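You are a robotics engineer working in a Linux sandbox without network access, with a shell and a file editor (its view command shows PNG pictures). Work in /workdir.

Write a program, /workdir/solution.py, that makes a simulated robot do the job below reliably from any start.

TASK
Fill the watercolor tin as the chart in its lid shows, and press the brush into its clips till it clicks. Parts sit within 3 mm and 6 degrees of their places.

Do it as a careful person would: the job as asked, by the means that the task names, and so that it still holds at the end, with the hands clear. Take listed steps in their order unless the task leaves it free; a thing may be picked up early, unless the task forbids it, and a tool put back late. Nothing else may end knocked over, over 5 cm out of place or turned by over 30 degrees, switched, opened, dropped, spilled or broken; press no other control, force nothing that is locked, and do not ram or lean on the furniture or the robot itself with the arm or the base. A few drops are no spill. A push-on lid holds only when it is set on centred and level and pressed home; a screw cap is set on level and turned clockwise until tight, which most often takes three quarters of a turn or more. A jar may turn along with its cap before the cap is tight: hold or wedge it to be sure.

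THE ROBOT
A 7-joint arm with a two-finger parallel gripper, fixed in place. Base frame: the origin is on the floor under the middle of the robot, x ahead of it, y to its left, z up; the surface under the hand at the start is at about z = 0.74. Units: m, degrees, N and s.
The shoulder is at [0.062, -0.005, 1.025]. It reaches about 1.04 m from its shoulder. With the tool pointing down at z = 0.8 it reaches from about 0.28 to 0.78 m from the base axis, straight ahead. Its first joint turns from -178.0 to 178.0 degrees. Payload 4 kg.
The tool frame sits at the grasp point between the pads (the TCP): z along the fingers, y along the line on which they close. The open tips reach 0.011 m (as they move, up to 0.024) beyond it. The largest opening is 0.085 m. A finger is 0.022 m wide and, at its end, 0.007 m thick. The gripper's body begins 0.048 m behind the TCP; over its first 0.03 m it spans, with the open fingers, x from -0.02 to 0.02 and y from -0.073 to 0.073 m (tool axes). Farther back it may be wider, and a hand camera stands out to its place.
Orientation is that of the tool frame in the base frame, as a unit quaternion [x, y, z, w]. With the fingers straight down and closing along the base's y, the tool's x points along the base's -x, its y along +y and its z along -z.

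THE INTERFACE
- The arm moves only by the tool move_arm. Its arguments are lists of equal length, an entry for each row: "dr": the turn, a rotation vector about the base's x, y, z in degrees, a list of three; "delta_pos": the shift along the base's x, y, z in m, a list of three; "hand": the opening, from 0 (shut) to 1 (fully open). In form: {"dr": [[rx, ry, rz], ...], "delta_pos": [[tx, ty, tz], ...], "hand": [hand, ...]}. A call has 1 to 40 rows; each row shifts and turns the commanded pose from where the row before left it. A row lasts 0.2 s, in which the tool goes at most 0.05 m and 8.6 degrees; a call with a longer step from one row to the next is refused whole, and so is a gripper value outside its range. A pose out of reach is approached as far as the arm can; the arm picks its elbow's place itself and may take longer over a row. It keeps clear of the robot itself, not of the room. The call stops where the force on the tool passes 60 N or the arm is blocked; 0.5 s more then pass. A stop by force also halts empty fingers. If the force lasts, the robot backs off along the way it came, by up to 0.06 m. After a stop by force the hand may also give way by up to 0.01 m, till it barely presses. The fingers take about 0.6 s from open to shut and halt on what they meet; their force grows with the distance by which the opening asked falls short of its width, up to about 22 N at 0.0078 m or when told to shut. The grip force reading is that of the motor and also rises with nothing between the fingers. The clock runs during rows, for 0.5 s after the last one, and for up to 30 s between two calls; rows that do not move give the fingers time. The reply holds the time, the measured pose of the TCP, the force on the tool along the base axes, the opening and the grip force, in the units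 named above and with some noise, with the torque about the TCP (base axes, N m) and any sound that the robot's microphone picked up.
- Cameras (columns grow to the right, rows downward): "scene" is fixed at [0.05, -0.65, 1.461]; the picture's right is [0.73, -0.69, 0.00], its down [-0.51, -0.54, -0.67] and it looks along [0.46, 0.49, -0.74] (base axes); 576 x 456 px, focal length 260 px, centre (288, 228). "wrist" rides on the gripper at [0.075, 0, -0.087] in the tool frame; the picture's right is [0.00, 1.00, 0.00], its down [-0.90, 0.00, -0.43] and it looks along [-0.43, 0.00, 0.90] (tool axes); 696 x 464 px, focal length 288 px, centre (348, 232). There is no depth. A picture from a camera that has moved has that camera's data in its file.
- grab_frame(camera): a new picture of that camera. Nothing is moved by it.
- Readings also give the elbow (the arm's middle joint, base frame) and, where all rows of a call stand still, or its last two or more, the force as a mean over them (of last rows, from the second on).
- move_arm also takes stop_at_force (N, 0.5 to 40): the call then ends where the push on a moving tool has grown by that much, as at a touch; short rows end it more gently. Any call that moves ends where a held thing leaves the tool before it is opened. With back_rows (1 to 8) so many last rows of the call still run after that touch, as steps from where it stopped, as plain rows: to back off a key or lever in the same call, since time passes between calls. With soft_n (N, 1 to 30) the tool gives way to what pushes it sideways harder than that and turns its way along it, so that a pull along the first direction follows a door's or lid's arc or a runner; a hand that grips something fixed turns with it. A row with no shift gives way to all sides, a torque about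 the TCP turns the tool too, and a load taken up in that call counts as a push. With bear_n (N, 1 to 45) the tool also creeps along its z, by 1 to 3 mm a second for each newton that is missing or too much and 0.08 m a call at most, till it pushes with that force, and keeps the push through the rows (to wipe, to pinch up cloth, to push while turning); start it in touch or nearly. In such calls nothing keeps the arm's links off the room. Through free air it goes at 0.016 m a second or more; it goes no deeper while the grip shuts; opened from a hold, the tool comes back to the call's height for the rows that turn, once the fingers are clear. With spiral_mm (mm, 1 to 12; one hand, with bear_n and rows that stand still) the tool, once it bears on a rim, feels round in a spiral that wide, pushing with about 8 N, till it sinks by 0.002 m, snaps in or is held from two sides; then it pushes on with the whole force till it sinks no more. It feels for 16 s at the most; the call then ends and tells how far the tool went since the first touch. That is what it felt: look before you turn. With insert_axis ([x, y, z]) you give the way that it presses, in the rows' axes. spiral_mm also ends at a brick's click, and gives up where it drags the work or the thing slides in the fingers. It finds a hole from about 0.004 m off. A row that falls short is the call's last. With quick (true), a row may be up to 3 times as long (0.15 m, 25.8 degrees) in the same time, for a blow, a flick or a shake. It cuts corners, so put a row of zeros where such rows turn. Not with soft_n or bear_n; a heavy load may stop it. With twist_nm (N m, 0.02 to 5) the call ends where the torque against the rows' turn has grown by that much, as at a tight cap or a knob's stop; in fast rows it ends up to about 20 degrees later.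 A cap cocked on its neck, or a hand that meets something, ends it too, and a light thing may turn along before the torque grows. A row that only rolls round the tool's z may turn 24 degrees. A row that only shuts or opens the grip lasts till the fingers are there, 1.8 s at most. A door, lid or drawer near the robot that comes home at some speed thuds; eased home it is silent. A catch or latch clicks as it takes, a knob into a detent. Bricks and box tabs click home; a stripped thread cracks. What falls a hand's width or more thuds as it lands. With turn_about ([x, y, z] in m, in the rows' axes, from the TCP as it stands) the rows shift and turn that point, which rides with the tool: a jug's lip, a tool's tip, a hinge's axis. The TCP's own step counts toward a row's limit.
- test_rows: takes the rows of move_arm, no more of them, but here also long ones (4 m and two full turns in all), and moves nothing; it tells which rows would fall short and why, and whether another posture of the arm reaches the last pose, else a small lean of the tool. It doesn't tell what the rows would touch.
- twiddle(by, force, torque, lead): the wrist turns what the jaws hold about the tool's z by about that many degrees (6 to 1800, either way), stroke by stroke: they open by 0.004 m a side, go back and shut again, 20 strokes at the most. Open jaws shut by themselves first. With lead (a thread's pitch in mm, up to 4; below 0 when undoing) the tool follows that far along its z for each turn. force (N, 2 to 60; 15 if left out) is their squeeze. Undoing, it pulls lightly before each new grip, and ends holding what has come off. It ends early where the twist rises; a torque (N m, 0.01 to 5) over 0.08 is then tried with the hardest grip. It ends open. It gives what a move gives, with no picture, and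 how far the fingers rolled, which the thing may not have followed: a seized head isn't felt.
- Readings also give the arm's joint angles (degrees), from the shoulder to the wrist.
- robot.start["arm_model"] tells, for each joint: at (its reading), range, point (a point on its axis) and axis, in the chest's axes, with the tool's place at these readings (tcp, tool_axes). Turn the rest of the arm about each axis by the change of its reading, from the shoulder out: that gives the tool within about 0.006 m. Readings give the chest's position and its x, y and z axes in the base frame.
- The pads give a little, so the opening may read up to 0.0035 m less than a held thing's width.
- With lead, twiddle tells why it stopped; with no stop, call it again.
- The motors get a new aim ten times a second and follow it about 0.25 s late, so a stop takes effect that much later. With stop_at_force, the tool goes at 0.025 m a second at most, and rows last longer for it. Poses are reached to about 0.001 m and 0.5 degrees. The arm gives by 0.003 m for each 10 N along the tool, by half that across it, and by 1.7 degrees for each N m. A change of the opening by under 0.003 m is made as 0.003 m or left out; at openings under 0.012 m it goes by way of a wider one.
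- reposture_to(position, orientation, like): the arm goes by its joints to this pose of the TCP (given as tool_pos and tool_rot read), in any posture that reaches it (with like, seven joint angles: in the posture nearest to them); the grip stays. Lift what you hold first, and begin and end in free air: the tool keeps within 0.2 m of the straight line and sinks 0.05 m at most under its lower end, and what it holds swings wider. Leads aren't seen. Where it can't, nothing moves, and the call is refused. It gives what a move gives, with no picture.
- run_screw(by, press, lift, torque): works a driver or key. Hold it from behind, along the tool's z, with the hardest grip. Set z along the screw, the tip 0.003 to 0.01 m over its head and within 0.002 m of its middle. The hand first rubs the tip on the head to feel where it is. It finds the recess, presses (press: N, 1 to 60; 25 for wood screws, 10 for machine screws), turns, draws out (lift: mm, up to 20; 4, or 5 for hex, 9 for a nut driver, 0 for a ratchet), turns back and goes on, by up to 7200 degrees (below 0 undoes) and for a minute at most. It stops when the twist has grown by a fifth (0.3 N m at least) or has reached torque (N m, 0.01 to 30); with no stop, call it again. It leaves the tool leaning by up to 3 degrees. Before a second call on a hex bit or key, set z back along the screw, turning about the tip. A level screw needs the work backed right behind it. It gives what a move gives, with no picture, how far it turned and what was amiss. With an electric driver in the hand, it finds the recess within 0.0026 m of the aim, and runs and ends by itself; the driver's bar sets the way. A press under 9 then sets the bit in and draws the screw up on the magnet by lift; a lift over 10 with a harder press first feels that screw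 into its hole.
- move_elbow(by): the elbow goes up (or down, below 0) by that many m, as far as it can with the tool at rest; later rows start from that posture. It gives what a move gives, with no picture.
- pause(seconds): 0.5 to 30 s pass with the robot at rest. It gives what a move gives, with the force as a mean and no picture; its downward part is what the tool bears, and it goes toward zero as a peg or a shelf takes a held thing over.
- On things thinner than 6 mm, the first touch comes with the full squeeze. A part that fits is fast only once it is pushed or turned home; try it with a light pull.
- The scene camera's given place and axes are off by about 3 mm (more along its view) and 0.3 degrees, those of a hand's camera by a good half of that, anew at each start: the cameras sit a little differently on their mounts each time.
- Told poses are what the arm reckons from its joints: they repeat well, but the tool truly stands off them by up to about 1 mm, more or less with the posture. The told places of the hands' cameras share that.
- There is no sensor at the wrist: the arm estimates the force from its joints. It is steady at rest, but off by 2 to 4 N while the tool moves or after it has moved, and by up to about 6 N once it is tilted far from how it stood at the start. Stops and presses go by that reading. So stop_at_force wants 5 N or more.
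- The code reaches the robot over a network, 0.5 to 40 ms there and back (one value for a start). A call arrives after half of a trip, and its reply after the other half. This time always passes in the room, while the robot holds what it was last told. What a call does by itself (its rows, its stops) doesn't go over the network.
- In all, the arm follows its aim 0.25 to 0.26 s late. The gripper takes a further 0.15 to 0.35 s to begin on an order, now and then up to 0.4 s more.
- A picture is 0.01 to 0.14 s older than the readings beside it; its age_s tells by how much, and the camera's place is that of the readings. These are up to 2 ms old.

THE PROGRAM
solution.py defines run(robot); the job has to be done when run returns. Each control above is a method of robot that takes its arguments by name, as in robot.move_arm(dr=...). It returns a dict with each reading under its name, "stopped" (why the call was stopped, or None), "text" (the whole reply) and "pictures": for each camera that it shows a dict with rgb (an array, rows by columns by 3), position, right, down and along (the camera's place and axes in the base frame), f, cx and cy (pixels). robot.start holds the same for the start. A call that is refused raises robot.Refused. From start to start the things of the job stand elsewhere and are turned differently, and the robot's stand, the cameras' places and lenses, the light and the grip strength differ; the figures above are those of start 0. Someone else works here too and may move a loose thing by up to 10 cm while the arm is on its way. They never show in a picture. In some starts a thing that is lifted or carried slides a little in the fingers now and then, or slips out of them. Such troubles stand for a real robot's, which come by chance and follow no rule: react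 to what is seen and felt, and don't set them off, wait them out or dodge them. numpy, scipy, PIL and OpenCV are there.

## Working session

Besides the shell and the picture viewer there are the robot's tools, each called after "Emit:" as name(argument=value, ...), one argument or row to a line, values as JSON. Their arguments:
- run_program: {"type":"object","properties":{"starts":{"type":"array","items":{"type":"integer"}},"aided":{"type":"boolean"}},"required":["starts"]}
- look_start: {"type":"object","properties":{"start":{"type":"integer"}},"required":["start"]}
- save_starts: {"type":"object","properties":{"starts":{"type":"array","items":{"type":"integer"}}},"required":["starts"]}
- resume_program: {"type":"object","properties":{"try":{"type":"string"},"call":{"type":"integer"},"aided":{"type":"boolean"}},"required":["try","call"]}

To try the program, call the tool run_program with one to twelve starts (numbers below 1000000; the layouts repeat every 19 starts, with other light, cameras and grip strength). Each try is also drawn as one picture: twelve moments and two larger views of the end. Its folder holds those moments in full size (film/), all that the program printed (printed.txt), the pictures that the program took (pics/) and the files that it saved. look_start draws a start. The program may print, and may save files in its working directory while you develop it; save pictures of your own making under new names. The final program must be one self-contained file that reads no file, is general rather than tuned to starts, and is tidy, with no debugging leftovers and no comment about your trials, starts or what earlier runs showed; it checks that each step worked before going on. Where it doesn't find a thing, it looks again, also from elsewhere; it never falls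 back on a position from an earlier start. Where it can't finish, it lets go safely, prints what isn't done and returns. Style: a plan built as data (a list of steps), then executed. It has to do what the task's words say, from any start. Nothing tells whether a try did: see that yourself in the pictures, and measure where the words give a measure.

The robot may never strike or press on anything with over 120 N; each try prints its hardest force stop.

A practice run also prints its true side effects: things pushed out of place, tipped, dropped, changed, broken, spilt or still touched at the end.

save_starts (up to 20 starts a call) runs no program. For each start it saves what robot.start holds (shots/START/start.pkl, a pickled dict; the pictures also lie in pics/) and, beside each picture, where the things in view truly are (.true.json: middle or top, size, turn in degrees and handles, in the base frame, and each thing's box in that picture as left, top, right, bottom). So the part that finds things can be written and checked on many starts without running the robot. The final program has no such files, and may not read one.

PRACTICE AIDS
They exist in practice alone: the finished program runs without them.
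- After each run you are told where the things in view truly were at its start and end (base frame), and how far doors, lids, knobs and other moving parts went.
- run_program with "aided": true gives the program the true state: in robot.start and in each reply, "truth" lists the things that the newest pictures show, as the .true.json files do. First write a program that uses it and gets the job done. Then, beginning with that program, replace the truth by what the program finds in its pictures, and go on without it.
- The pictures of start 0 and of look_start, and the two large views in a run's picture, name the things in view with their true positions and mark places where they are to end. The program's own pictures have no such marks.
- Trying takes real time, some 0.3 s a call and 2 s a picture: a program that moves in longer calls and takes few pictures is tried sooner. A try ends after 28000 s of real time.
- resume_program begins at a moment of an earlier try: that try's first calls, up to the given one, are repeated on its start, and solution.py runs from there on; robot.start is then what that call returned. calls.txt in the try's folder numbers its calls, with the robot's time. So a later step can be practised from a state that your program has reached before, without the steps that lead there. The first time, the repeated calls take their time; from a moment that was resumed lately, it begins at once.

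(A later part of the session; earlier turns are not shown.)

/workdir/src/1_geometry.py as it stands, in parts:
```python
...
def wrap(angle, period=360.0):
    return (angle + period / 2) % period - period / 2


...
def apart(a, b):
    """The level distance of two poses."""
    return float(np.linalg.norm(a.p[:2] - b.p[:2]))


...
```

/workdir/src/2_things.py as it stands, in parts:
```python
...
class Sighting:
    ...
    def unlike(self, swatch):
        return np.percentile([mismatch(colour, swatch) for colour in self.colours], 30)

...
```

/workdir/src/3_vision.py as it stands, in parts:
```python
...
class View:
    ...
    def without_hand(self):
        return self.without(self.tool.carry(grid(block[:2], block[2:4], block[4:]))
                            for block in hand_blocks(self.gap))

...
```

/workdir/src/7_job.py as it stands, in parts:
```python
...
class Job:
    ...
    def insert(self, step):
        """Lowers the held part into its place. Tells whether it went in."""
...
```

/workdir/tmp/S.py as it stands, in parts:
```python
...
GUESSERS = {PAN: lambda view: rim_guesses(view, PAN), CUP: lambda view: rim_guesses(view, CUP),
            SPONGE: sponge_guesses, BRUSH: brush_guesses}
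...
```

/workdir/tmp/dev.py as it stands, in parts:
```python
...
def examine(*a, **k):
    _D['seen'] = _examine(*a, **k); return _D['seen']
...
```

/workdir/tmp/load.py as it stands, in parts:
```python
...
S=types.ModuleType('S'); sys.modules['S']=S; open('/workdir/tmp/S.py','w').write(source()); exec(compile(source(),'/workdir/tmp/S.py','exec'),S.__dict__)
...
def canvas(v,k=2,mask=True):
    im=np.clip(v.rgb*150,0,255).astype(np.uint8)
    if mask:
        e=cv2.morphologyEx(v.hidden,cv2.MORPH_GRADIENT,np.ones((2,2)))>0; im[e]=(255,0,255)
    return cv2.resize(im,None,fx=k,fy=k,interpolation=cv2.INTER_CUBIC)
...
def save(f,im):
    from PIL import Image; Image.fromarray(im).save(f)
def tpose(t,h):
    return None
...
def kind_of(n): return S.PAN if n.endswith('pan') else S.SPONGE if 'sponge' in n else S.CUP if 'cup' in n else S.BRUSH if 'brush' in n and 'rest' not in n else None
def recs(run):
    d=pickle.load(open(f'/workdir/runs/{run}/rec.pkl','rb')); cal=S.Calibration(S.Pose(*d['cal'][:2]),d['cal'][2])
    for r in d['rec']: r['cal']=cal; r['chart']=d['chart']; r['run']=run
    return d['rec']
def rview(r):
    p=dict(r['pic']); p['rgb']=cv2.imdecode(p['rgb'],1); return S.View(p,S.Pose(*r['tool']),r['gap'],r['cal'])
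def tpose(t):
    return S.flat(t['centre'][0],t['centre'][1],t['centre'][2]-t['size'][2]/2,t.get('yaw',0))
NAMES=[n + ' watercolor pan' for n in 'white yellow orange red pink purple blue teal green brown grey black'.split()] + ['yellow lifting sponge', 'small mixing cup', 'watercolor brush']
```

Emit:
run_program(
  starts=[21,23,26,28,30,31],
  aided=true,
)

```text
start 21: the program ran to its end; ended at 496 s after 388 calls; force stops 0; side effects: none; picture: runs/012_start21/film.png
truly, at the start (base frame, m): watercolor tin middle [0.597, 0.182, 0.75], turned -87.0 degrees; teal watercolor pan middle [0.596, 0.63, 0.747], turned -89.0 degrees; red watercolor pan middle [0.707, 0.675, 0.747], turned 58.0 degrees; black watercolor pan middle [0.463, 0.571, 0.747], turned -133.0 degrees; yellow watercolor pan middle [0.49, 0.374, 0.747], turned 49.0 degrees; pink watercolor pan middle [0.52, 0.445, 0.747], turned -134.0 degrees; brown watercolor pan middle [0.652, 0.372, 0.747], turned 165.0 degrees; green watercolor pan middle [0.37, 0.083, 0.747], turned 59.0 degrees; white watercolor pan middle [0.792, -0.197, 0.747], turned 61.0 degrees; purple watercolor pan middle [0.571, -0.146, 0.747], turned -65.0 degrees; orange watercolor pan middle [0.468, 0.102, 0.747], turned 95.0 degrees; grey watercolor pan middle [0.381, -0.074, 0.747], turned -137.0 degrees; blue watercolor pan middle [0.556, -0.056, 0.747], turned -160.0 degrees; small mixing cup middle [0.774, -0.017, 0.749], turned -145.0 degrees; yellow lifting sponge middle [0.68, 0.499, 0.749], turned -105.0 degrees; watercolor brush middle [0.723, -0.125, 0.754], turned -89.0 degrees
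truly, at the end (base frame, m): watercolor tin middle [0.597, 0.182, 0.75], turned -87.0 degrees; teal watercolor pan middle [0.551, 0.263, 0.753], turned -87.0 degrees; red watercolor pan middle [0.637, 0.197, 0.753], turned 93.0 degrees; black watercolor pan middle [0.559, 0.123, 0.753], turned -87.0 degrees; yellow watercolor pan middle [0.633, 0.267, 0.753], turned 93.0 degrees; pink watercolor pan middle [0.639, 0.162, 0.753], turned -86.0 degrees; brown watercolor pan middle [0.555, 0.193, 0.753], turned -87.0 degrees; green watercolor pan middle [0.553, 0.228, 0.753], turned 93.0 degrees; white watercolor pan middle [0.631, 0.302, 0.753], turned 93.0 degrees; purple watercolor pan middle [0.641, 0.127, 0.753], turned 93.0 degrees; orange watercolor pan middle [0.635, 0.232, 0.753], turned 93.0 degrees; grey watercolor pan middle [0.557, 0.158, 0.753], turned -87.0 degrees; blue watercolor pan middle [0.55, 0.298, 0.753], turned -87.0 degrees; small mixing cup middle [0.644, 0.074, 0.754], turned -52.0 degrees; yellow lifting sponge middle [0.562, 0.069, 0.754], turned -87.0 degrees; watercolor brush middle [0.595, 0.212, 0.757], turned -87.0 degrees

start 23: the program ran to its end; ended at 1865 s after 1548 calls; force stops 0; side effects: none; picture: runs/012_start23/film.png
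truly, at the start (base frame, m): watercolor tin middle [0.61, 0.247, 0.75], turned -88.0 degrees; teal watercolor pan middle [0.698, 0.599, 0.747], turned 180.0 degrees; red watercolor pan middle [0.521, 0.508, 0.747], turned -33.0 degrees; black watercolor pan middle [0.402, 0.357, 0.747], turned -28.0 degrees; yellow watercolor pan middle [0.693, 0.47, 0.747], turned 167.0 degrees; pink watercolor pan middle [0.439, 0.253, 0.747], turned -90.0 degrees; brown watercolor pan middle [0.585, 0.468, 0.747], turned 115.0 degrees; green watercolor pan middle [0.414, 0.173, 0.747], turned -19.0 degrees; white watercolor pan middle [0.811, 0.093, 0.747], turned -81.0 degrees; purple watercolor pan middle [0.497, -0.153, 0.747], turned -120.0 degrees; orange watercolor pan middle [0.463, 0.093, 0.747], turned -65.0 degrees; grey watercolor pan middle [0.572, -0.042, 0.747], turned 78.0 degrees; blue watercolor pan middle [0.616, -0.259, 0.747], turned 126.0 degrees; small mixing cup middle [0.561, 0.022, 0.749], turned 24.0 degrees; yellow lifting sponge middle [0.628, 0.705, 0.749], turned -100.0 degrees; watercolor brush middle [0.763, -0.051, 0.754], turned -120.0 degrees
truly, at the end (base frame, m): watercolor tin middle [0.614, 0.246, 0.75], turned -89.0 degrees; teal watercolor pan middle [0.572, 0.328, 0.753], turned -89.0 degrees; red watercolor pan middle [0.654, 0.259, 0.753], turned 91.0 degrees; black watercolor pan middle [0.573, 0.188, 0.753], turned 91.0 degrees; yellow watercolor pan middle [0.359, 0.299, 0.747], turned 175.0 degrees; pink watercolor pan middle [0.655, 0.224, 0.753], turned -89.0 degrees; brown watercolor pan middle [0.572, 0.258, 0.753], turned 91.0 degrees; green watercolor pan middle [0.572, 0.293, 0.753], turned 90.0 degrees; white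 watercolor pan middle [0.654, 0.364, 0.753], turned -89.0 degrees; purple watercolor pan middle [0.656, 0.189, 0.753], turned -89.0 degrees; orange watercolor pan middle [0.654, 0.294, 0.753], turned 91.0 degrees; grey watercolor pan middle [0.573, 0.223, 0.753], turned 91.0 degrees; blue watercolor pan middle [0.571, 0.363, 0.753], turned -89.0 degrees; small mixing cup middle [0.656, 0.136, 0.754], turned 114.0 degrees; yellow lifting sponge middle [0.574, 0.134, 0.754], turned -89.0 degrees; watercolor brush middle [0.613, 0.276, 0.757], turned -89.0 degrees
truly, parts that move: watercolor tin lid turns from 0 (shut) to 180 (open) degrees: 180 at the start, 179.9 to 180 on the way, 180 at the end
Not done: pan 2 of the hinge row; it does not stay where it is seen.

start 26: the program ran to its end; ended at 539 s after 443 calls; force stops 0; side effects: none; picture: runs/012_start26/film.png
truly, at the start (base frame, m): watercolor tin middle [0.587, 0.114, 0.75], turned -172.0 degrees; teal watercolor pan middle [0.596, 0.255, 0.747], turned 106.0 degrees; red watercolor pan middle [0.428, 0.262, 0.747], turned -36.0 degrees; black watercolor pan middle [0.64, 0.411, 0.747], turned 148.0 degrees; yellow watercolor pan middle [0.817, 0.174, 0.747], turned 106.0 degrees; pink watercolor pan middle [0.689, 0.264, 0.747], turned -38.0 degrees; brown watercolor pan middle [0.558, 0.354, 0.747], turned -30.0 degrees; green watercolor pan middle [0.528, -0.243, 0.747], turned 13.0 degrees; white watercolor pan middle [0.91, -0.207, 0.747], turned 4.0 degrees; purple watercolor pan middle [0.61, -0.278, 0.747], turned 88.0 degrees; orange watercolor pan middle [0.625, -0.167, 0.747], turned 85.0 degrees; grey watercolor pan middle [0.78, -0.355, 0.747],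 turned -137.0 degrees; blue watercolor pan middle [0.612, -0.229, 0.747], turned -84.0 degrees; small mixing cup middle [0.818, -0.027, 0.749], turned -60.0 degrees; yellow lifting sponge middle [0.641, 0.329, 0.749], turned 130.0 degrees; watercolor brush middle [0.755, -0.2, 0.754], turned -76.0 degrees
truly, at the end (base frame, m): watercolor tin middle [0.585, 0.114, 0.75], turned -172.0 degrees; teal watercolor pan middle [0.661, 0.166, 0.753], turned 8.0 degrees; red watercolor pan middle [0.603, 0.075, 0.753], turned 8.0 degrees; black watercolor pan middle [0.523, 0.146, 0.753], turned -172.0 degrees; yellow watercolor pan middle [0.673, 0.085, 0.753], turned -172.0 degrees; pink watercolor pan middle [0.569, 0.07, 0.753], turned 8.0 degrees; brown watercolor pan middle [0.592, 0.157, 0.753], turned 8.0 degrees; green watercolor pan middle [0.627, 0.161, 0.753], turned 8.0 degrees; white watercolor pan middle [0.707, 0.09, 0.753], turned 8.0 degrees; purple watercolor pan middle [0.534, 0.065, 0.753], turned -172.0 degrees; orange watercolor pan middle [0.638, 0.08, 0.753], turned -172.0 degrees; grey watercolor pan middle [0.558, 0.151, 0.753], turned -172.0 degrees; small mixing cup middle [0.481, 0.058, 0.754], turned -53.0 degrees; yellow lifting sponge middle [0.469, 0.139, 0.754], turned -172.0 degrees; watercolor brush middle [0.614, 0.118, 0.757], turned -172.0 degrees; watercolor tin lid middle [0.605, -0.031, 0.743], turned to 180.0 degrees (shut 0.0, open 180.0)
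truly, parts that move: watercolor tin lid turns from 0 (shut) to 180 (open) degrees: 180 at the start, 180 to 180 on the way, 180 at the end

start 28: the program ran to its end; ended at 1023 s after 668 calls; force stops 0; side effects: none; picture: runs/012_start28/film.png
truly, at the start (base frame, m): watercolor tin middle [0.597, 0.169, 0.75], turned -90.0 degrees; teal watercolor pan middle [0.721, 0.336, 0.747], turned -164.0 degrees; red watercolor pan middle [0.471, 0.142, 0.747], turned 80.0 degrees; black watercolor pan middle [0.622, 0.382, 0.747], turned -113.0 degrees; yellow watercolor pan middle [0.389, 0.451, 0.747], turned 6.0 degrees; pink watercolor pan middle [0.413, 0.377, 0.747], turned 24.0 degrees; brown watercolor pan middle [0.478, 0.47, 0.747], turned 162.0 degrees; green watercolor pan middle [0.731, -0.299, 0.747], turned 63.0 degrees; white watercolor pan middle [0.554, -0.133, 0.747], turned 78.0 degrees; purple watercolor pan middle [0.936, 0.005, 0.747], turned -169.0 degrees; orange watercolor pan middle [0.379, 0.022, 0.747], turned 96.0 degrees; grey watercolor pan middle [0.62, -0.036, 0.747], turned -117.0 degrees; blue watercolor pan middle [0.61, -0.178, 0.747], turned -179.0 degrees; small mixing cup middle [0.458, -0.232, 0.749], turned 133.0 degrees; yellow lifting sponge middle [0.677, 0.654, 0.749], turned -59.0 degrees; watercolor brush middle [0.725, -0.124, 0.754], turned -87.0 degrees
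truly, at the end (base frame, m): watercolor tin middle [0.596, 0.168, 0.75], turned -90.0 degrees; teal watercolor pan middle [0.556, 0.252, 0.753], turned -90.0 degrees; red watercolor pan middle [0.637, 0.181, 0.753], turned 89.0 degrees; black watercolor pan middle [0.556, 0.112, 0.753], turned -90.0 degrees; yellow watercolor pan middle [0.638, 0.252, 0.753], turned 90.0 degrees; pink watercolor pan middle [0.638, 0.147, 0.753], turned 90.0 degrees; brown watercolor pan middle [0.556, 0.182, 0.753], turned -90.0 degrees; green watercolor pan middle [0.556, 0.217, 0.753], turned 90.0 degrees; white watercolor pan middle [0.638, 0.287, 0.753], turned -90.0 degrees; purple watercolor pan middle [0.638, 0.112, 0.753], turned -90.0 degrees; orange watercolor pan middle [0.638, 0.217, 0.753], turned -90.0 degrees; grey watercolor pan middle [0.555, 0.146, 0.753], turned -90.0 degrees; blue watercolor pan middle [0.556, 0.287, 0.753], turned -90.0 degrees; small mixing cup middle [0.637, 0.058, 0.754], turned -107.0 degrees; yellow lifting sponge middle [0.555, 0.058, 0.754], turned -90.0 degrees; watercolor brush middle [0.597, 0.198, 0.757], turned -90.0 degrees

start 30: the program ran to its end; ended at 578 s after 449 calls; force stops 0; side effects: none; picture: runs/012_start30/film.png
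truly, at the start (base frame, m): watercolor tin middle [0.464, 0.049, 0.75], turned -9.0 degrees; teal watercolor pan middle [0.432, 0.4, 0.747], turned 29.0 degrees; red watercolor pan middle [0.662, -0.023, 0.747], turned 32.0 degrees; black watercolor pan middle [0.525, 0.523, 0.747], turned -97.0 degrees; yellow watercolor pan middle [0.53, 0.36, 0.747], turned -57.0 degrees; pink watercolor pan middle [0.69, 0.543, 0.747], turned 49.0 degrees; brown watercolor pan middle [0.66, 0.413, 0.747], turned 58.0 degrees; green watercolor pan middle [0.515, -0.132, 0.747], turned 93.0 degrees; white watercolor pan middle [0.726, 0.139, 0.747], turned -144.0 degrees; purple watercolor pan middle [0.609, -0.159, 0.747], turned -17.0 degrees; orange watercolor pan middle [0.655, -0.341, 0.747], turned 58.0 degrees; grey watercolor pan middle [0.555, -0.219, 0.747], turned -10.0 degrees; blue watercolor pan middle [0.48, -0.496, 0.747], turned 76.0 degrees; small mixing cup middle [0.769, -0.386, 0.749], turned -73.0 degrees; yellow lifting sponge middle [0.395, 0.334, 0.749], turned 131.0 degrees; watercolor brush middle [0.688, -0.208, 0.754], turned -102.0 degrees
truly, at the end (base frame, m): watercolor tin middle [0.464, 0.049, 0.75], turned -9.0 degrees; teal watercolor pan middle [0.376, 0.022, 0.753], turned -9.0 degrees; red watercolor pan middle [0.458, 0.092, 0.753], turned -9.0 degrees; black watercolor pan middle [0.514, 0.0, 0.753], turned 171.0 degrees; yellow watercolor pan middle [0.389, 0.103, 0.753], turned 171.0 degrees; pink watercolor pan middle [0.493, 0.086, 0.753], turned -9.0 degrees; brown watercolor pan middle [0.445, 0.011, 0.753], turned -9.0 degrees; green watercolor pan middle [0.411, 0.016, 0.753], turned 171.0 degrees; white watercolor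 pan middle [0.354, 0.109, 0.753], turned 171.0 degrees; purple watercolor pan middle [0.527, 0.08, 0.753], turned -9.0 degrees; orange watercolor pan middle [0.424, 0.098, 0.753], turned -9.0 degrees; grey watercolor pan middle [0.48, 0.005, 0.753], turned -9.0 degrees; blue watercolor pan middle [0.341, 0.028, 0.753], turned 171.0 degrees; small mixing cup middle [0.581, 0.072, 0.754], turned -55.0 degrees; yellow lifting sponge middle [0.568, -0.009, 0.754], turned -9.0 degrees; watercolor brush middle [0.435, 0.054, 0.757], turned -9.0 degrees

start 31: the program ran to its end; ended at 1078 s after 864 calls; force stops 0; side effects: none; picture: runs/012_start31/film.png
truly, at the start (base frame, m): watercolor tin middle [0.454, -0.069, 0.75], turned 150.0 degrees; teal watercolor pan middle [0.71, 0.286, 0.747], turned -148.0 degrees; red watercolor pan middle [0.491, 0.268, 0.747], turned -112.0 degrees; black watercolor pan middle [0.763, 0.071, 0.747], turned 31.0 degrees; yellow watercolor pan middle [0.587, 0.172, 0.747], turned -86.0 degrees; pink watercolor pan middle [0.416, 0.234, 0.747], turned -111.0 degrees; brown watercolor pan middle [0.496, 0.34, 0.747], turned -70.0 degrees; green watercolor pan middle [0.622, -0.349, 0.747], turned -178.0 degrees; white watercolor pan middle [0.622, -0.482, 0.747], turned 5.0 degrees; purple watercolor pan middle [0.742, -0.099, 0.747], turned 130.0 degrees; orange watercolor pan middle [0.801, -0.239, 0.747], turned 77.0 degrees; grey watercolor pan middle [0.574, -0.24, 0.747], turned -7.0 degrees; blue watercolor pan middle [0.456, -0.489, 0.747], turned -176.0 degrees; small mixing cup middle [0.732, -0.496, 0.749], turned 161.0 degrees; yellow lifting sponge middle [0.668, 0.228, 0.749], turned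 -174.0 degrees; watercolor brush middle [0.699, -0.294, 0.754], turned -79.0 degrees
truly, at the end (base frame, m): watercolor tin middle [0.454, -0.069, 0.75], turned 150.0 degrees; teal watercolor pan middle [0.547, -0.075, 0.753], turned 150.0 degrees; red watercolor pan middle [0.445, -0.111, 0.753], turned 150.0 degrees; black watercolor pan middle [0.426, -0.005, 0.753], turned -30.0 degrees; yellow watercolor pan middle [0.506, -0.146, 0.753], turned 150.0 degrees; pink watercolor pan middle [0.415, -0.094, 0.753], turned 150.0 degrees; brown watercolor pan middle [0.486, -0.04, 0.753], turned 150.0 degrees; green watercolor pan middle [0.516, -0.057, 0.753], turned 151.0 degrees; white watercolor pan middle [0.536, -0.163, 0.753], turned -30.0 degrees; purple watercolor pan middle [0.385, -0.076, 0.753], turned 150.0 degrees; orange watercolor pan middle [0.801, -0.239, 0.747], turned 77.0 degrees; grey watercolor pan middle [0.456, -0.023, 0.753], turned -30.0 degrees; blue watercolor pan middle [0.577, -0.092, 0.753], turned 150.0 degrees; small mixing cup middle [0.338, -0.05, 0.754], turned 167.0 degrees; yellow lifting sponge middle [0.379, 0.021, 0.754], turned 150.0 degrees; watercolor brush middle [0.48, -0.084, 0.757], turned 150.0 degrees
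truly, parts that move: watercolor tin lid turns from 0 (shut) to 180 (open) degrees: 180 at the start, 180 to 180 on the way, 180 at the end
Not done: pan 3 of the hinge row; it does not stay where it is seen.
```

```bash
cd /workdir; for s in 21 23 26 28 30 31; do echo "--- $s"; grep -E "survey tin|SETBACK|SEARCH|STRAY|ASIDE|TIN LOST|STOP|END|False|joints" runs/012_start$s/log.txt | cut -c1-230 | head -24; done
```

```text
--- 21
[28 t33 p13] survey tin [597.1 181.  740. ] [-86.9   0.    0. ] cal [-0.8  0.3 -2.9] [ 0.2  0.  -0. ] [128. 106.  91.] loose 15 missing []
[35 t54 p14]   ASIDE
[98 t133 p25]     move_arm STOP stopped in row 8: the force on the tool changed by as much as was asked; the commanded pose now lies on the row's line, as far along as the tool got None [0.7, -2.1, 0.5] [0.6348, 0.232, 0.7755]
[110 t147 p28]   ASIDE
[111 t151 p28]     joints [17.5, 47.6, -21.7, 126.3, 6.6, -34.6, 20.2] [0.3562, 0.0868, 1.3099]
[113 t152 p29]     joints [17.9, 49.4, -21.2, 125.8, 6.7, -35.4, 20.6] [0.365, 0.092, 1.3]
[114 t154 p29]     joints [18.6, 52.7, -20.2, 125.5, 6.9, -38.6, 21.3] [0.3781, 0.1008, 1.2819]
[115 t156 p29]     joints [18.7, 52.6, -20.2, 125.3, 6.8, -37.9, 21.3] [0.377, 0.101, 1.2819]
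[116 t157 p29]     joints [16.8, 41.2, -23.1, 125.8, 5.7, -27.5, 18.4] [0.3249, 0.0741, 1.343]
[148 t198 p35]     move_arm STOP stopped in row 8: the force on the tool changed by as much as was asked; the commanded pose now lies on the row's line, as far along as the tool got None [-0.2, -0.6, 0.1] [0.639, 0.1619, 0.776]
[185 t248 p43]     move_arm STOP stopped in row 8: the force on the tool changed by as much as was asked; the commanded pose now lies on the row's line, as far along as the tool got None [0.8, -2.4, -0.4] [0.5488, 0.2968, 0.7751]
[199 t263 p46]   ASIDE
[218 t288 p49]     move_arm STOP stopped in row 8: the force on the tool changed by as much as was asked; the commanded pose now lies on the row's line, as far along as the tool got None [-0.2, -1.9, 0.0] [0.5511, 0.2627, 0.7756]
[292 t383 p68]   seen [679.9 498.8 749.7] 74.8 q 0.6 truth ([0.68, 0.499, 0.749], -105.0, 0) mis False
[298 t391 p68]   ASIDE
[306 t400 p70]   seen [598.5 389.9 749.3] 71.6 q 0.77 truth ([0.599, 0.39, 0.749], -108.0, 0) mis False
[327 t426 p74]   seen [774.1 -17.7 749.1] -0.2 q 0.95 truth ([0.774, -0.017, 0.749], -145.0, 0) mis False
[356 t460 p84]   seen [ 723.4 -125.4  754.1] -89.3 q 1.0 truth ([0.723, -0.125, 0.754], -89.0, 12) mis False
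[373 t480 p85]     move_arm STOP None snap [-2.8, -1.3, 9.8] [0.5956, 0.2108, 0.7787]
[388 t496 p91] END cpu 25 tin q [0.7   0.717 0.83 ]
--- 23
[28 t33 p13] survey tin [609.5 246.  740. ] [-88.4   0.    0. ] cal [-1.8 -0.8 -2.7] [-0.2 -0.  -0.1] [154. 143. 131.] loose 15 missing []
[37 t60 p14]   ASIDE
[39 t62 p15]   SETBACK it is not between the fingers
[41 t65 p15]   SEARCH [0.72380095 0.02921099 0.77308965]
[50 t76 p17]   ASIDE
[73 t107 p20]     move_arm STOP stopped in row 8: the force on the tool changed by as much as was asked; the commanded pose now lies on the row's line, as far along as the tool got None [-1.2, -0.9, -0.2] [0.6446, 0.3652, 0.7815]
[82 t116 p21]     move_arm STOP stopped in row 8: the force on the tool changed by as much as was asked; the commanded pose now lies on the row's line, as far along as the tool got None [-0.7, -0.2, -1.0] [0.6439, 0.3657, 0.7814]
[91 t125 p22]     move_arm STOP stopped in row 8: the force on the tool changed by as much as was asked; the commanded pose now lies on the row's line, as far along as the tool got None [-2.8, -0.2, -0.4] [0.6445, 0.3652, 0.7814]
[95 t130 p23]     move_arm STOP stopped in row 8: the force on the tool changed by as much as was asked; the commanded pose now lies on the row's line, as far along as the tool got None [-1.1, -1.0, 0.6] [0.6443, 0.363, 0.7818]
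[99 t134 p24]     move_arm STOP stopped in row 8: the force on the tool changed by as much as was asked; the commanded pose now lies on the row's line, as far along as the tool got None [-1.1, 0.6, -0.2] [0.6429, 0.3657, 0.7814]
[108 t143 p25]     move_arm STOP stopped in row 8: the force on the tool changed by as much as was asked; the commanded pose now lies on the row's line, as far along as the tool got None [-0.9, -0.8, -0.1] [0.6451, 0.3657, 0.7817]
[109 t144 p25]   ASIDE
[130 t170 p28]     move_arm STOP stopped in row 8: the force on the tool changed by as much as was asked; the commanded pose now lies on the row's line, as far along as the tool got None [-0.9, 0.9, 0.1] [0.6438, 0.3655, 0.7826]
[137 t177 p29]     move_arm STOP stopped in row 8: the force on the tool changed by as much as was asked; the commanded pose now lies on the row's line, as far along as the tool got None [-1.6, -0.2, -1.5] [0.6446, 0.3651, 0.7825]
[142 t182 p30]     move_arm STOP stopped in row 8: the force on the tool changed by as much as was asked; the commanded pose now lies on the row's line, as far along as the tool got None [-3.3, 0.1, -1.9] [0.6445, 0.3659, 0.7829]
[151 t191 p31]     move_arm STOP stopped in row 8: the force on the tool changed by as much as was asked; the commanded pose now lies on the row's line, as far along as the tool got None [-1.5, 0.9, 1.5] [0.6439, 0.3639, 0.7827]
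[156 t197 p32]     move_arm STOP stopped in row 8: the force on the tool changed by as much as was asked; the commanded pose now lies on the row's line, as far along as the tool got None [-2.1, 1.2, 1.2] [0.6425, 0.3644, 0.7827]
[160 t201 p33]     move_arm STOP stopped in row 8: the force on the tool changed by as much as was asked; the commanded pose now lies on the row's line, as far along as the tool got None [-0.9, -0.4, -1.3] [0.6463, 0.3633, 0.7826]
[161 t202 p33]   ASIDE
[167 t210 p34]   SETBACK it does not go into its place
[183 t229 p36]     move_arm STOP stopped in row 8: the force on the tool changed by as much as was asked; the commanded pose now lies on the row's line, as far along as the tool got None [-1.7, -0.7, -2.6] [0.6444, 0.3649, 0.7833]
[188 t234 p37]     move_arm STOP stopped in row 8: the force on the tool changed by as much as was asked; the commanded pose now lies on the row's line, as far along as the tool got None [-1.8, 1.0, -1.1] [0.6442, 0.3643, 0.7832]
[194 t241 p38]     move_arm STOP stopped in row 8: the force on the tool changed by as much as was asked; the commanded pose now lies on the row's line, as far along as the tool got None [-1.3, 0.4, -1.5] [0.645, 0.3647, 0.7835]
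[201 t248 p39]     move_arm STOP stopped in row 8: the force on the tool changed by as much as was asked; the commanded pose now lies on the row's line, as far along as the tool got None [-0.1, 0.2, -0.1] [0.6445, 0.3623, 0.7834]
--- 26
[28 t33 p13] survey tin [586.5 112.7 740. ] [-171.9    0.     0. ] cal [-2.9 -0.6 -0.2] [0.2 0.  0. ] [167. 146. 130.] loose 15 missing []
[36 t54 p14]   ASIDE
[40 t60 p15]     move_arm STOP stopped in row 6: the force on the tool changed by as much as was asked; the commanded pose now lies on the row's line, as far along as the tool got None [-2.1, 0.1, 1.9] [0.6773, -0.2419, 0.7697]
[44 t64 p16]   SEARCH [ 0.68712778 -0.24183558  0.7475    ]
[48 t69 p18]   SEARCH [ 0.6868372  -0.24117854  0.74786533]
[67 t93 p21]     move_arm STOP stopped in row 8: the force on the tool changed by as much as was asked; the commanded pose now lies on the row's line, as far along as the tool got None [2.1, 1.2, 1.4] [0.709, 0.0889, 0.7768]
[73 t99 p22]     move_arm STOP stopped in row 8: the force on the tool changed by as much as was asked; the commanded pose now lies on the row's line, as far along as the tool got None [2.5, -0.9, -0.1] [0.7068, 0.0888, 0.7795]
[80 t106 p23]     move_arm STOP stopped in row 8: the force on the tool changed by as much as was asked; the commanded pose now lies on the row's line, as far along as the tool got None [0.1, 0.1, 0.9] [0.7032, 0.0891, 0.7827]
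[100 t126 p27]   ASIDE
[101 t130 p27]     joints [25.5, 36.3, -3.5, 118.2, 6.8, -0.4, -1.6] [0.2869, 0.1019, 1.3638]
[103 t131 p28]     joints [25.3, 38.3, -3.4, 119.1, 6.9, -3.9, -1.5] [0.2981, 0.1059, 1.3551]
[104 t133 p28]     move_arm STOP stopped in row 6: the force on the tool changed by as much as was asked; the commanded pose now lies on the row's line, as far along as the tool got None [-0.2, -0.7, 1.4] [0.5132, 0.2539, 0.7699]
[104 t133 p28]     joints [25.6, 41.0, -2.8, 119.4, 6.9, -6.9, -1.3] [0.3109, 0.1139, 1.3421]
[105 t134 p28]     joints [25.6, 41.0, -2.8, 119.4, 6.9, -6.9, -1.3] [0.3109, 0.1139, 1.3421]
[121 t156 p30]     move_arm STOP stopped in row 8: the force on the tool changed by as much as was asked; the commanded pose now lies on the row's line, as far along as the tool got None [0.8, 0.4, 0.4] [0.6732, 0.084, 0.78]
[130 t166 p31]     move_arm STOP stopped in row 8: the force on the tool changed by as much as was asked; the commanded pose now lies on the row's line, as far along as the tool got None [-0.5, 0.7, 0.8] [0.6729, 0.0843, 0.7801]
[156 t196 p36]     move_arm STOP stopped in row 8: the force on the tool changed by as much as was asked; the commanded pose now lies on the row's line, as far along as the tool got None [-2.8, -1.0, 1.4] [0.6386, 0.0784, 0.7782]
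[175 t219 p40]     move_arm STOP stopped in row 8: the force on the tool changed by as much as was asked; the commanded pose now lies on the row's line, as far along as the tool got None [-1.1, 0.2, 1.1] [0.6046, 0.0736, 0.7788]
[184 t228 p41]     move_arm STOP stopped in row 8: the force on the tool changed by as much as was asked; the commanded pose now lies on the row's line, as far along as the tool got None [-0.8, -0.8, 0.9] [0.6047, 0.0736, 0.7788]
[211 t259 p46]     move_arm STOP stopped in row 8: the force on the tool changed by as much as was asked; the commanded pose now lies on the row's line, as far along as the tool got None [-0.8, 0.0, 1.8] [0.5699, 0.0688, 0.7755]
[250 t310 p54]     move_arm STOP stopped in row 8: the force on the tool changed by as much as was asked; the commanded pose now lies on the row's line, as far along as the tool got None [-0.5, -0.6, 1.2] [0.6952, 0.17, 0.7761]
[270 t335 p58]     move_arm STOP stopped in row 8: the force on the tool changed by as much as was asked; the commanded pose now lies on the row's line, as far along as the tool got None [0.6, -0.1, 1.2] [0.6625, 0.1651, 0.7791]
[316 t391 p69]   ASIDE
[320 t397 p70]     move_arm STOP stopped in row 6: the force on the tool changed by as much as was asked; the commanded pose now lies on the row's line, as far along as the tool got None [-1.2, 0.0, 0.3] [0.668, -0.313, 0.7699]
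--- 28
[28 t32 p13] survey tin [596.7 168.2 740. ] [-90.3   0.    0. ] cal [-0.6  0.6 -1.7] [-0. -0.  0.] [127. 113. 101.] loose 15 missing []
[30 t45 p14]   SEARCH [ 0.55295183 -0.13261451  0.7476862 ]
[34 t52 p16]   SEARCH [ 0.55338371 -0.1328534   0.74789903]
[38 t59 p18]   SEARCH [ 0.55300511 -0.1317915   0.74788742]
[42 t66 p20]   SEARCH [ 0.55315202 -0.13270977  0.74786421]
[46 t73 p22]   SETBACK it does not stay where it is seen
[48 t76 p22]   SEARCH [ 0.55308613 -0.13226138  0.74787486]
[52 t82 p24]   SEARCH [ 0.55322492 -0.13270685  0.74786018]
[56 t90 p26]   SEARCH [ 0.55308913 -0.13266368  0.74787864]
[60 t97 p28]   SEARCH [ 0.55330006 -0.13242774  0.74789212]
[64 t104 p30]   SEARCH [ 0.55318405 -0.13259347  0.74787993]
[68 t111 p32]   SETBACK it does not stay where it is seen
[70 t114 p32]   SEARCH [ 0.5532424  -0.13257124  0.74788724]
[74 t120 p34]   SEARCH [ 0.55322613 -0.13261907  0.74787233]
[78 t128 p36]   SEARCH [ 0.55317561 -0.13268766  0.74789194]
[82 t135 p38]   SEARCH [ 0.55272276 -0.13251243  0.74789074]
[86 t142 p40]   SEARCH [ 0.55326123 -0.13266418  0.74788275]
[90 t149 p42]   SETBACK it does not stay where it is seen
[92 t151 p42]   SEARCH [ 0.5533112  -0.13258188  0.74788705]
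[96 t158 p44]   SEARCH [ 0.55322773 -0.13254375  0.74789172]
[100 t166 p46]   SEARCH [ 0.55325872 -0.13236279  0.74788133]
[104 t173 p48]   SEARCH [ 0.55358816 -0.1326157   0.74789517]
[105 t176 p48]   SETBACK the arm fell short
[107 t178 p48]   SEARCH [ 0.55358816 -0.1326157   0.74789517]
--- 30
[28 t33 p13] survey tin [463.2  49.  740. ] [-9.1  0.   0. ] cal [-1.6 -1.  -0.2] [ 0.  -0.  -0.1] [125. 108.  92.] loose 15 missing []
[38 t56 p14]   ASIDE
[39 t59 p14]     move_arm STOP stopped in row 13: the held thing left the tool; the commanded pose is now the measured one None [1.3, 1.0, 0.9] [0.7334, 0.1015, 0.8035]
[39 t59 p14]   SETBACK the arm was stopped: stopped in row 13: the held thing left the tool; the commanded pose is now the measured one
[41 t62 p14]   SEARCH [0.73355301 0.10100044 0.77322096]
[79 t113 p21]     move_arm STOP stopped in row 8: the force on the tool changed by as much as was asked; the commanded pose now lies on the row's line, as far along as the tool got None [2.3, 0.1, 2.2] [0.3875, 0.1031, 0.7766]
[101 t143 p25]     move_arm STOP stopped in row 8: the force on the tool changed by as much as was asked; the commanded pose now lies on the row's line, as far along as the tool got None [1.5, -1.0, 2.0] [0.4227, 0.0978, 0.7765]
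[113 t156 p28]   SETBACK it is not between the fingers
[115 t158 p28]   SEARCH [ 0.66024297 -0.02229544  0.7477087 ]
[130 t178 p31]     move_arm STOP stopped in row 8: the force on the tool changed by as much as was asked; the commanded pose now lies on the row's line, as far along as the tool got None [0.6, 0.6, 2.4] [0.4574, 0.0921, 0.7758]
[143 t196 p34]   ASIDE
[144 t199 p34]     joints [22.1, 47.5, -11.0, 99.7, 1.8, -2.2, 12.3] [0.349, 0.1119, 1.31]
[146 t200 p35]     joints [22.3, 49.1, -10.8, 99.2, 1.9, -2.8, 12.3] [0.356, 0.1151, 1.3011]
[147 t201 p35]     joints [22.3, 51.4, -10.7, 99.2, 2.2, -5.1, 12.5] [0.366, 0.1199, 1.2879]
[148 t202 p35]     joints [22.3, 51.5, -10.8, 99.4, 2.2, -5.4, 12.5] [0.366, 0.119, 1.2881]
[191 t257 p44]     move_arm STOP stopped in row 4: the held thing left the tool; the commanded pose is now the measured one None [0.7, 0.2, 1.0] [0.5024, -0.4135, 0.8017]
[191 t257 p44]   SETBACK the arm was stopped: stopped in row 4: the held thing left the tool; the commanded pose is now the measured one
[193 t259 p44]   SEARCH [ 0.50252709 -0.41346865  0.77281578]
[208 t283 p47]     move_arm STOP stopped in row 8: the force on the tool changed by as much as was asked; the commanded pose now lies on the row's line, as far along as the tool got None [1.4, 0.5, 1.7] [0.3408, 0.0277, 0.7766]
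[252 t337 p55]     move_arm STOP stopped in row 8: the force on the tool changed by as much as was asked; the commanded pose now lies on the row's line, as far along as the tool got None [1.2, 0.2, -0.6] [0.4098, 0.0178, 0.7794]
[266 t354 p58]   ASIDE
[270 t359 p59]     move_arm STOP stopped in row 6: the force on the tool changed by as much as was asked; the commanded pose now lies on the row's line, as far along as the tool got None [0.9, -0.1, 1.5] [0.5955, 0.3814, 0.7727]
[288 t384 p61]     move_arm STOP stopped in row 8: the force on the tool changed by as much as was asked; the commanded pose now lies on the row's line, as far along as the tool got None [0.4, 0.9, 1.6] [0.4446, 0.0114, 0.7761]
[305 t405 p65]     move_arm STOP stopped in row 8: the force on the tool changed by as much as was asked; the commanded pose now lies on the row's line, as far along as the tool got None [1.3, -0.8, 2.7] [0.4785, 0.0058, 0.7767]
--- 31
[28 t32 p13] survey tin [454.9 -68.9 740. ] [150.1   0.    0. ] cal [0.3 1.1 1.8] [ 0.  -0.  -0.1] [132. 121. 107.] loose 15 missing []
[44 t64 p15]     move_arm STOP stopped in row 8: the force on the tool changed by as much as was asked; the commanded pose now lies on the row's line, as far along as the tool got None [-0.6, 0.8, 0.9] [0.5339, -0.1616, 0.7805]
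[48 t68 p16]     move_arm STOP stopped in row 8: the force on the tool changed by as much as was asked; the commanded pose now lies on the row's line, as far along as the tool got None [-2.3, 1.7, 0.1] [0.5341, -0.1617, 0.7811]
[52 t72 p17]     move_arm STOP stopped in row 8: the force on the tool changed by as much as was asked; the commanded pose now lies on the row's line, as far along as the tool got None [-2.7, 1.2, 2.2] [0.534, -0.1619, 0.7813]
[81 t108 p25]   SEARCH [ 0.80212007 -0.23845282  0.74768044]
[82 t110 p25]     joints [-21.0, 34.1, -3.5, 110.9, -5.7, -9.0, 7.6] [0.2781, -0.0889, 1.3732]
[85 t113 p27]   SEARCH [ 0.80194565 -0.23827038  0.74769713]
[86 t115 p27]     joints [-20.4, 34.0, -3.0, 110.7, -6.3, -8.6, 7.8] [0.278, -0.0871, 1.374]
[89 t118 p29]   SEARCH [ 0.80172445 -0.23827678  0.74771552]
[90 t121 p29]     joints [-20.4, 34.0, -3.0, 110.9, -6.7, -8.8, 8.3] [0.2781, -0.087, 1.374]
[93 t124 p31]   SEARCH [ 0.80179045 -0.23828737  0.74768999]
[94 t126 p31]     joints [-20.8, 34.0, -3.6, 110.9, -7.1, -9.0, 8.6] [0.2782, -0.089, 1.3739]
[97 t129 p33]   SETBACK it does not stay where it is seen
[99 t131 p33]   SEARCH [ 0.80178981 -0.23838652  0.74770887]
[100 t134 p33]     joints [-21.0, 34.0, -3.7, 110.8, -7.2, -8.6, 9.0] [0.277, -0.0891, 1.3739]
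[103 t136 p35]   SEARCH [ 0.80205287 -0.23839395  0.74775267]
[104 t139 p35]     joints [-20.9, 34.0, -3.6, 110.9, -7.8, -8.9, 9.5] [0.2771, -0.0889, 1.3739]
[107 t141 p37]   SEARCH [ 0.80196251 -0.23847902  0.7477243 ]
[108 t144 p37]     joints [-20.9, 34.1, -3.7, 110.8, -8.3, -8.9, 9.8] [0.2781, -0.0889, 1.374]
[111 t147 p39]   SEARCH [ 0.80184541 -0.23835026  0.74770318]
[112 t149 p39]     joints [-22.3, 34.1, -5.5, 111.0, -11.6, -9.3, 14.1] [0.2761, -0.0939, 1.3731]
[115 t152 p41]   SEARCH [ 0.80183387 -0.23830149  0.74771014]
[116 t154 p41]     joints [-21.6, 34.0, -4.5, 110.9, -9.2, -8.9, 11.3] [0.276, -0.092, 1.3739]
[119 t157 p43]   SETBACK it does not stay where it is seen
```

```bash
cd /workdir && cat > tmp/t21.py <<'E'
import sys; sys.path.insert(0,'tmp')
from load import *
ims=[]
for a in sys.argv[1:]:
    run,n=a.split(':'); R=[r for r in recs(run) if r['n']==int(n)][0]
    v=rview(R).without_hand(); im=canvas(v,1)
    t=(R['truth'] or {}).get(R['name']); print(a,R['tag'],R['name'],t and (t['centre'],t['yaw'],t['tilt']),R['gap'])
    if t:
        k=kind_of(R['name']); P=tpose(t)
        g=[x for x in S.GUESSERS[k](v) if S.apart(x,P)<0.02]; print('  guesses',[(np.round((x.p-P.p)*1000,1),round(S.wrap(x.yaw-P.yaw,180))) for x in g])
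        s=S.examine([v],k,P,(3,3,.7,.5,.5,8)); print('  q',s.quality,'mottle',s.mottle,'col',s.colours[0], 'mis',k is S.PAN and s.unlike(R['chart'][NAMES.index(R['name'])]))
    ims.append(im)
while len(ims)%2: ims.append(ims[0]*0)
save('tmp/o.png',np.vstack([np.hstack(ims[k:k+2]) for k in range(0,len(ims),2)]))
E
grep -n -E "==|SEARCH" runs/012_start23/log.txt | sed -n 1,12p; python3 tmp/t21.py 012_start31:25 012_start28:14 012_start26:16
```

```text
2:[28 t33 p13] == white watercolor pan
9:[41 t65 p15] == white watercolor pan
10:[41 t65 p15]   SEARCH [0.72380095 0.02921099 0.77308965]
69:[169 t212 p34] == white watercolor pan
148:[338 t399 p58] == white watercolor pan
226:[506 t586 p82] == white watercolor pan
305:[685 t782 p106] == yellow watercolor pan
315:[701 t805 p109]   SEARCH [0.35946339 0.29883362 0.7475    ]
317:[705 t810 p111]   SEARCH [0.35959624 0.29897944 0.74792268]
319:[709 t816 p113]   SEARCH [0.35930151 0.29876698 0.74793055]
321:[713 t821 p115]   SEARCH [0.35966377 0.29890727 0.74791682]
324:[719 t828 p117] == yellow watercolor pan
012_start31:25 approach orange watercolor pan ([0.801, -0.239, 0.747], 77.0, 0) 0.0561
  guesses [(array([-0.1,  1.2,  0.5]), -2)]
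  q 1.0 mottle 0.17336592 col [1.5160581  0.7390621  0.13964829] mis 0.027863619573392732
012_start28:14 approach white watercolor pan ([0.554, -0.133, 0.747], 78.0, 0) 0.0559
  guesses [(array([-0.4, -0.1,  0.5]), 4)]
  q 0.3375 mottle 0.012024719 col [1.596276  1.7230004 1.8008441] mis 0.025027526531461737
012_start26:16 approach white watercolor pan ([0.688, -0.241, 0.747], -2.0, 0) 0.056
  guesses [(array([-0.5,  0.3,  0.5]), 2)]
  q 0.375 mottle 0.03432491 col [1.3333886 1.429467  1.4935853] mis 0.11564709578420826
```

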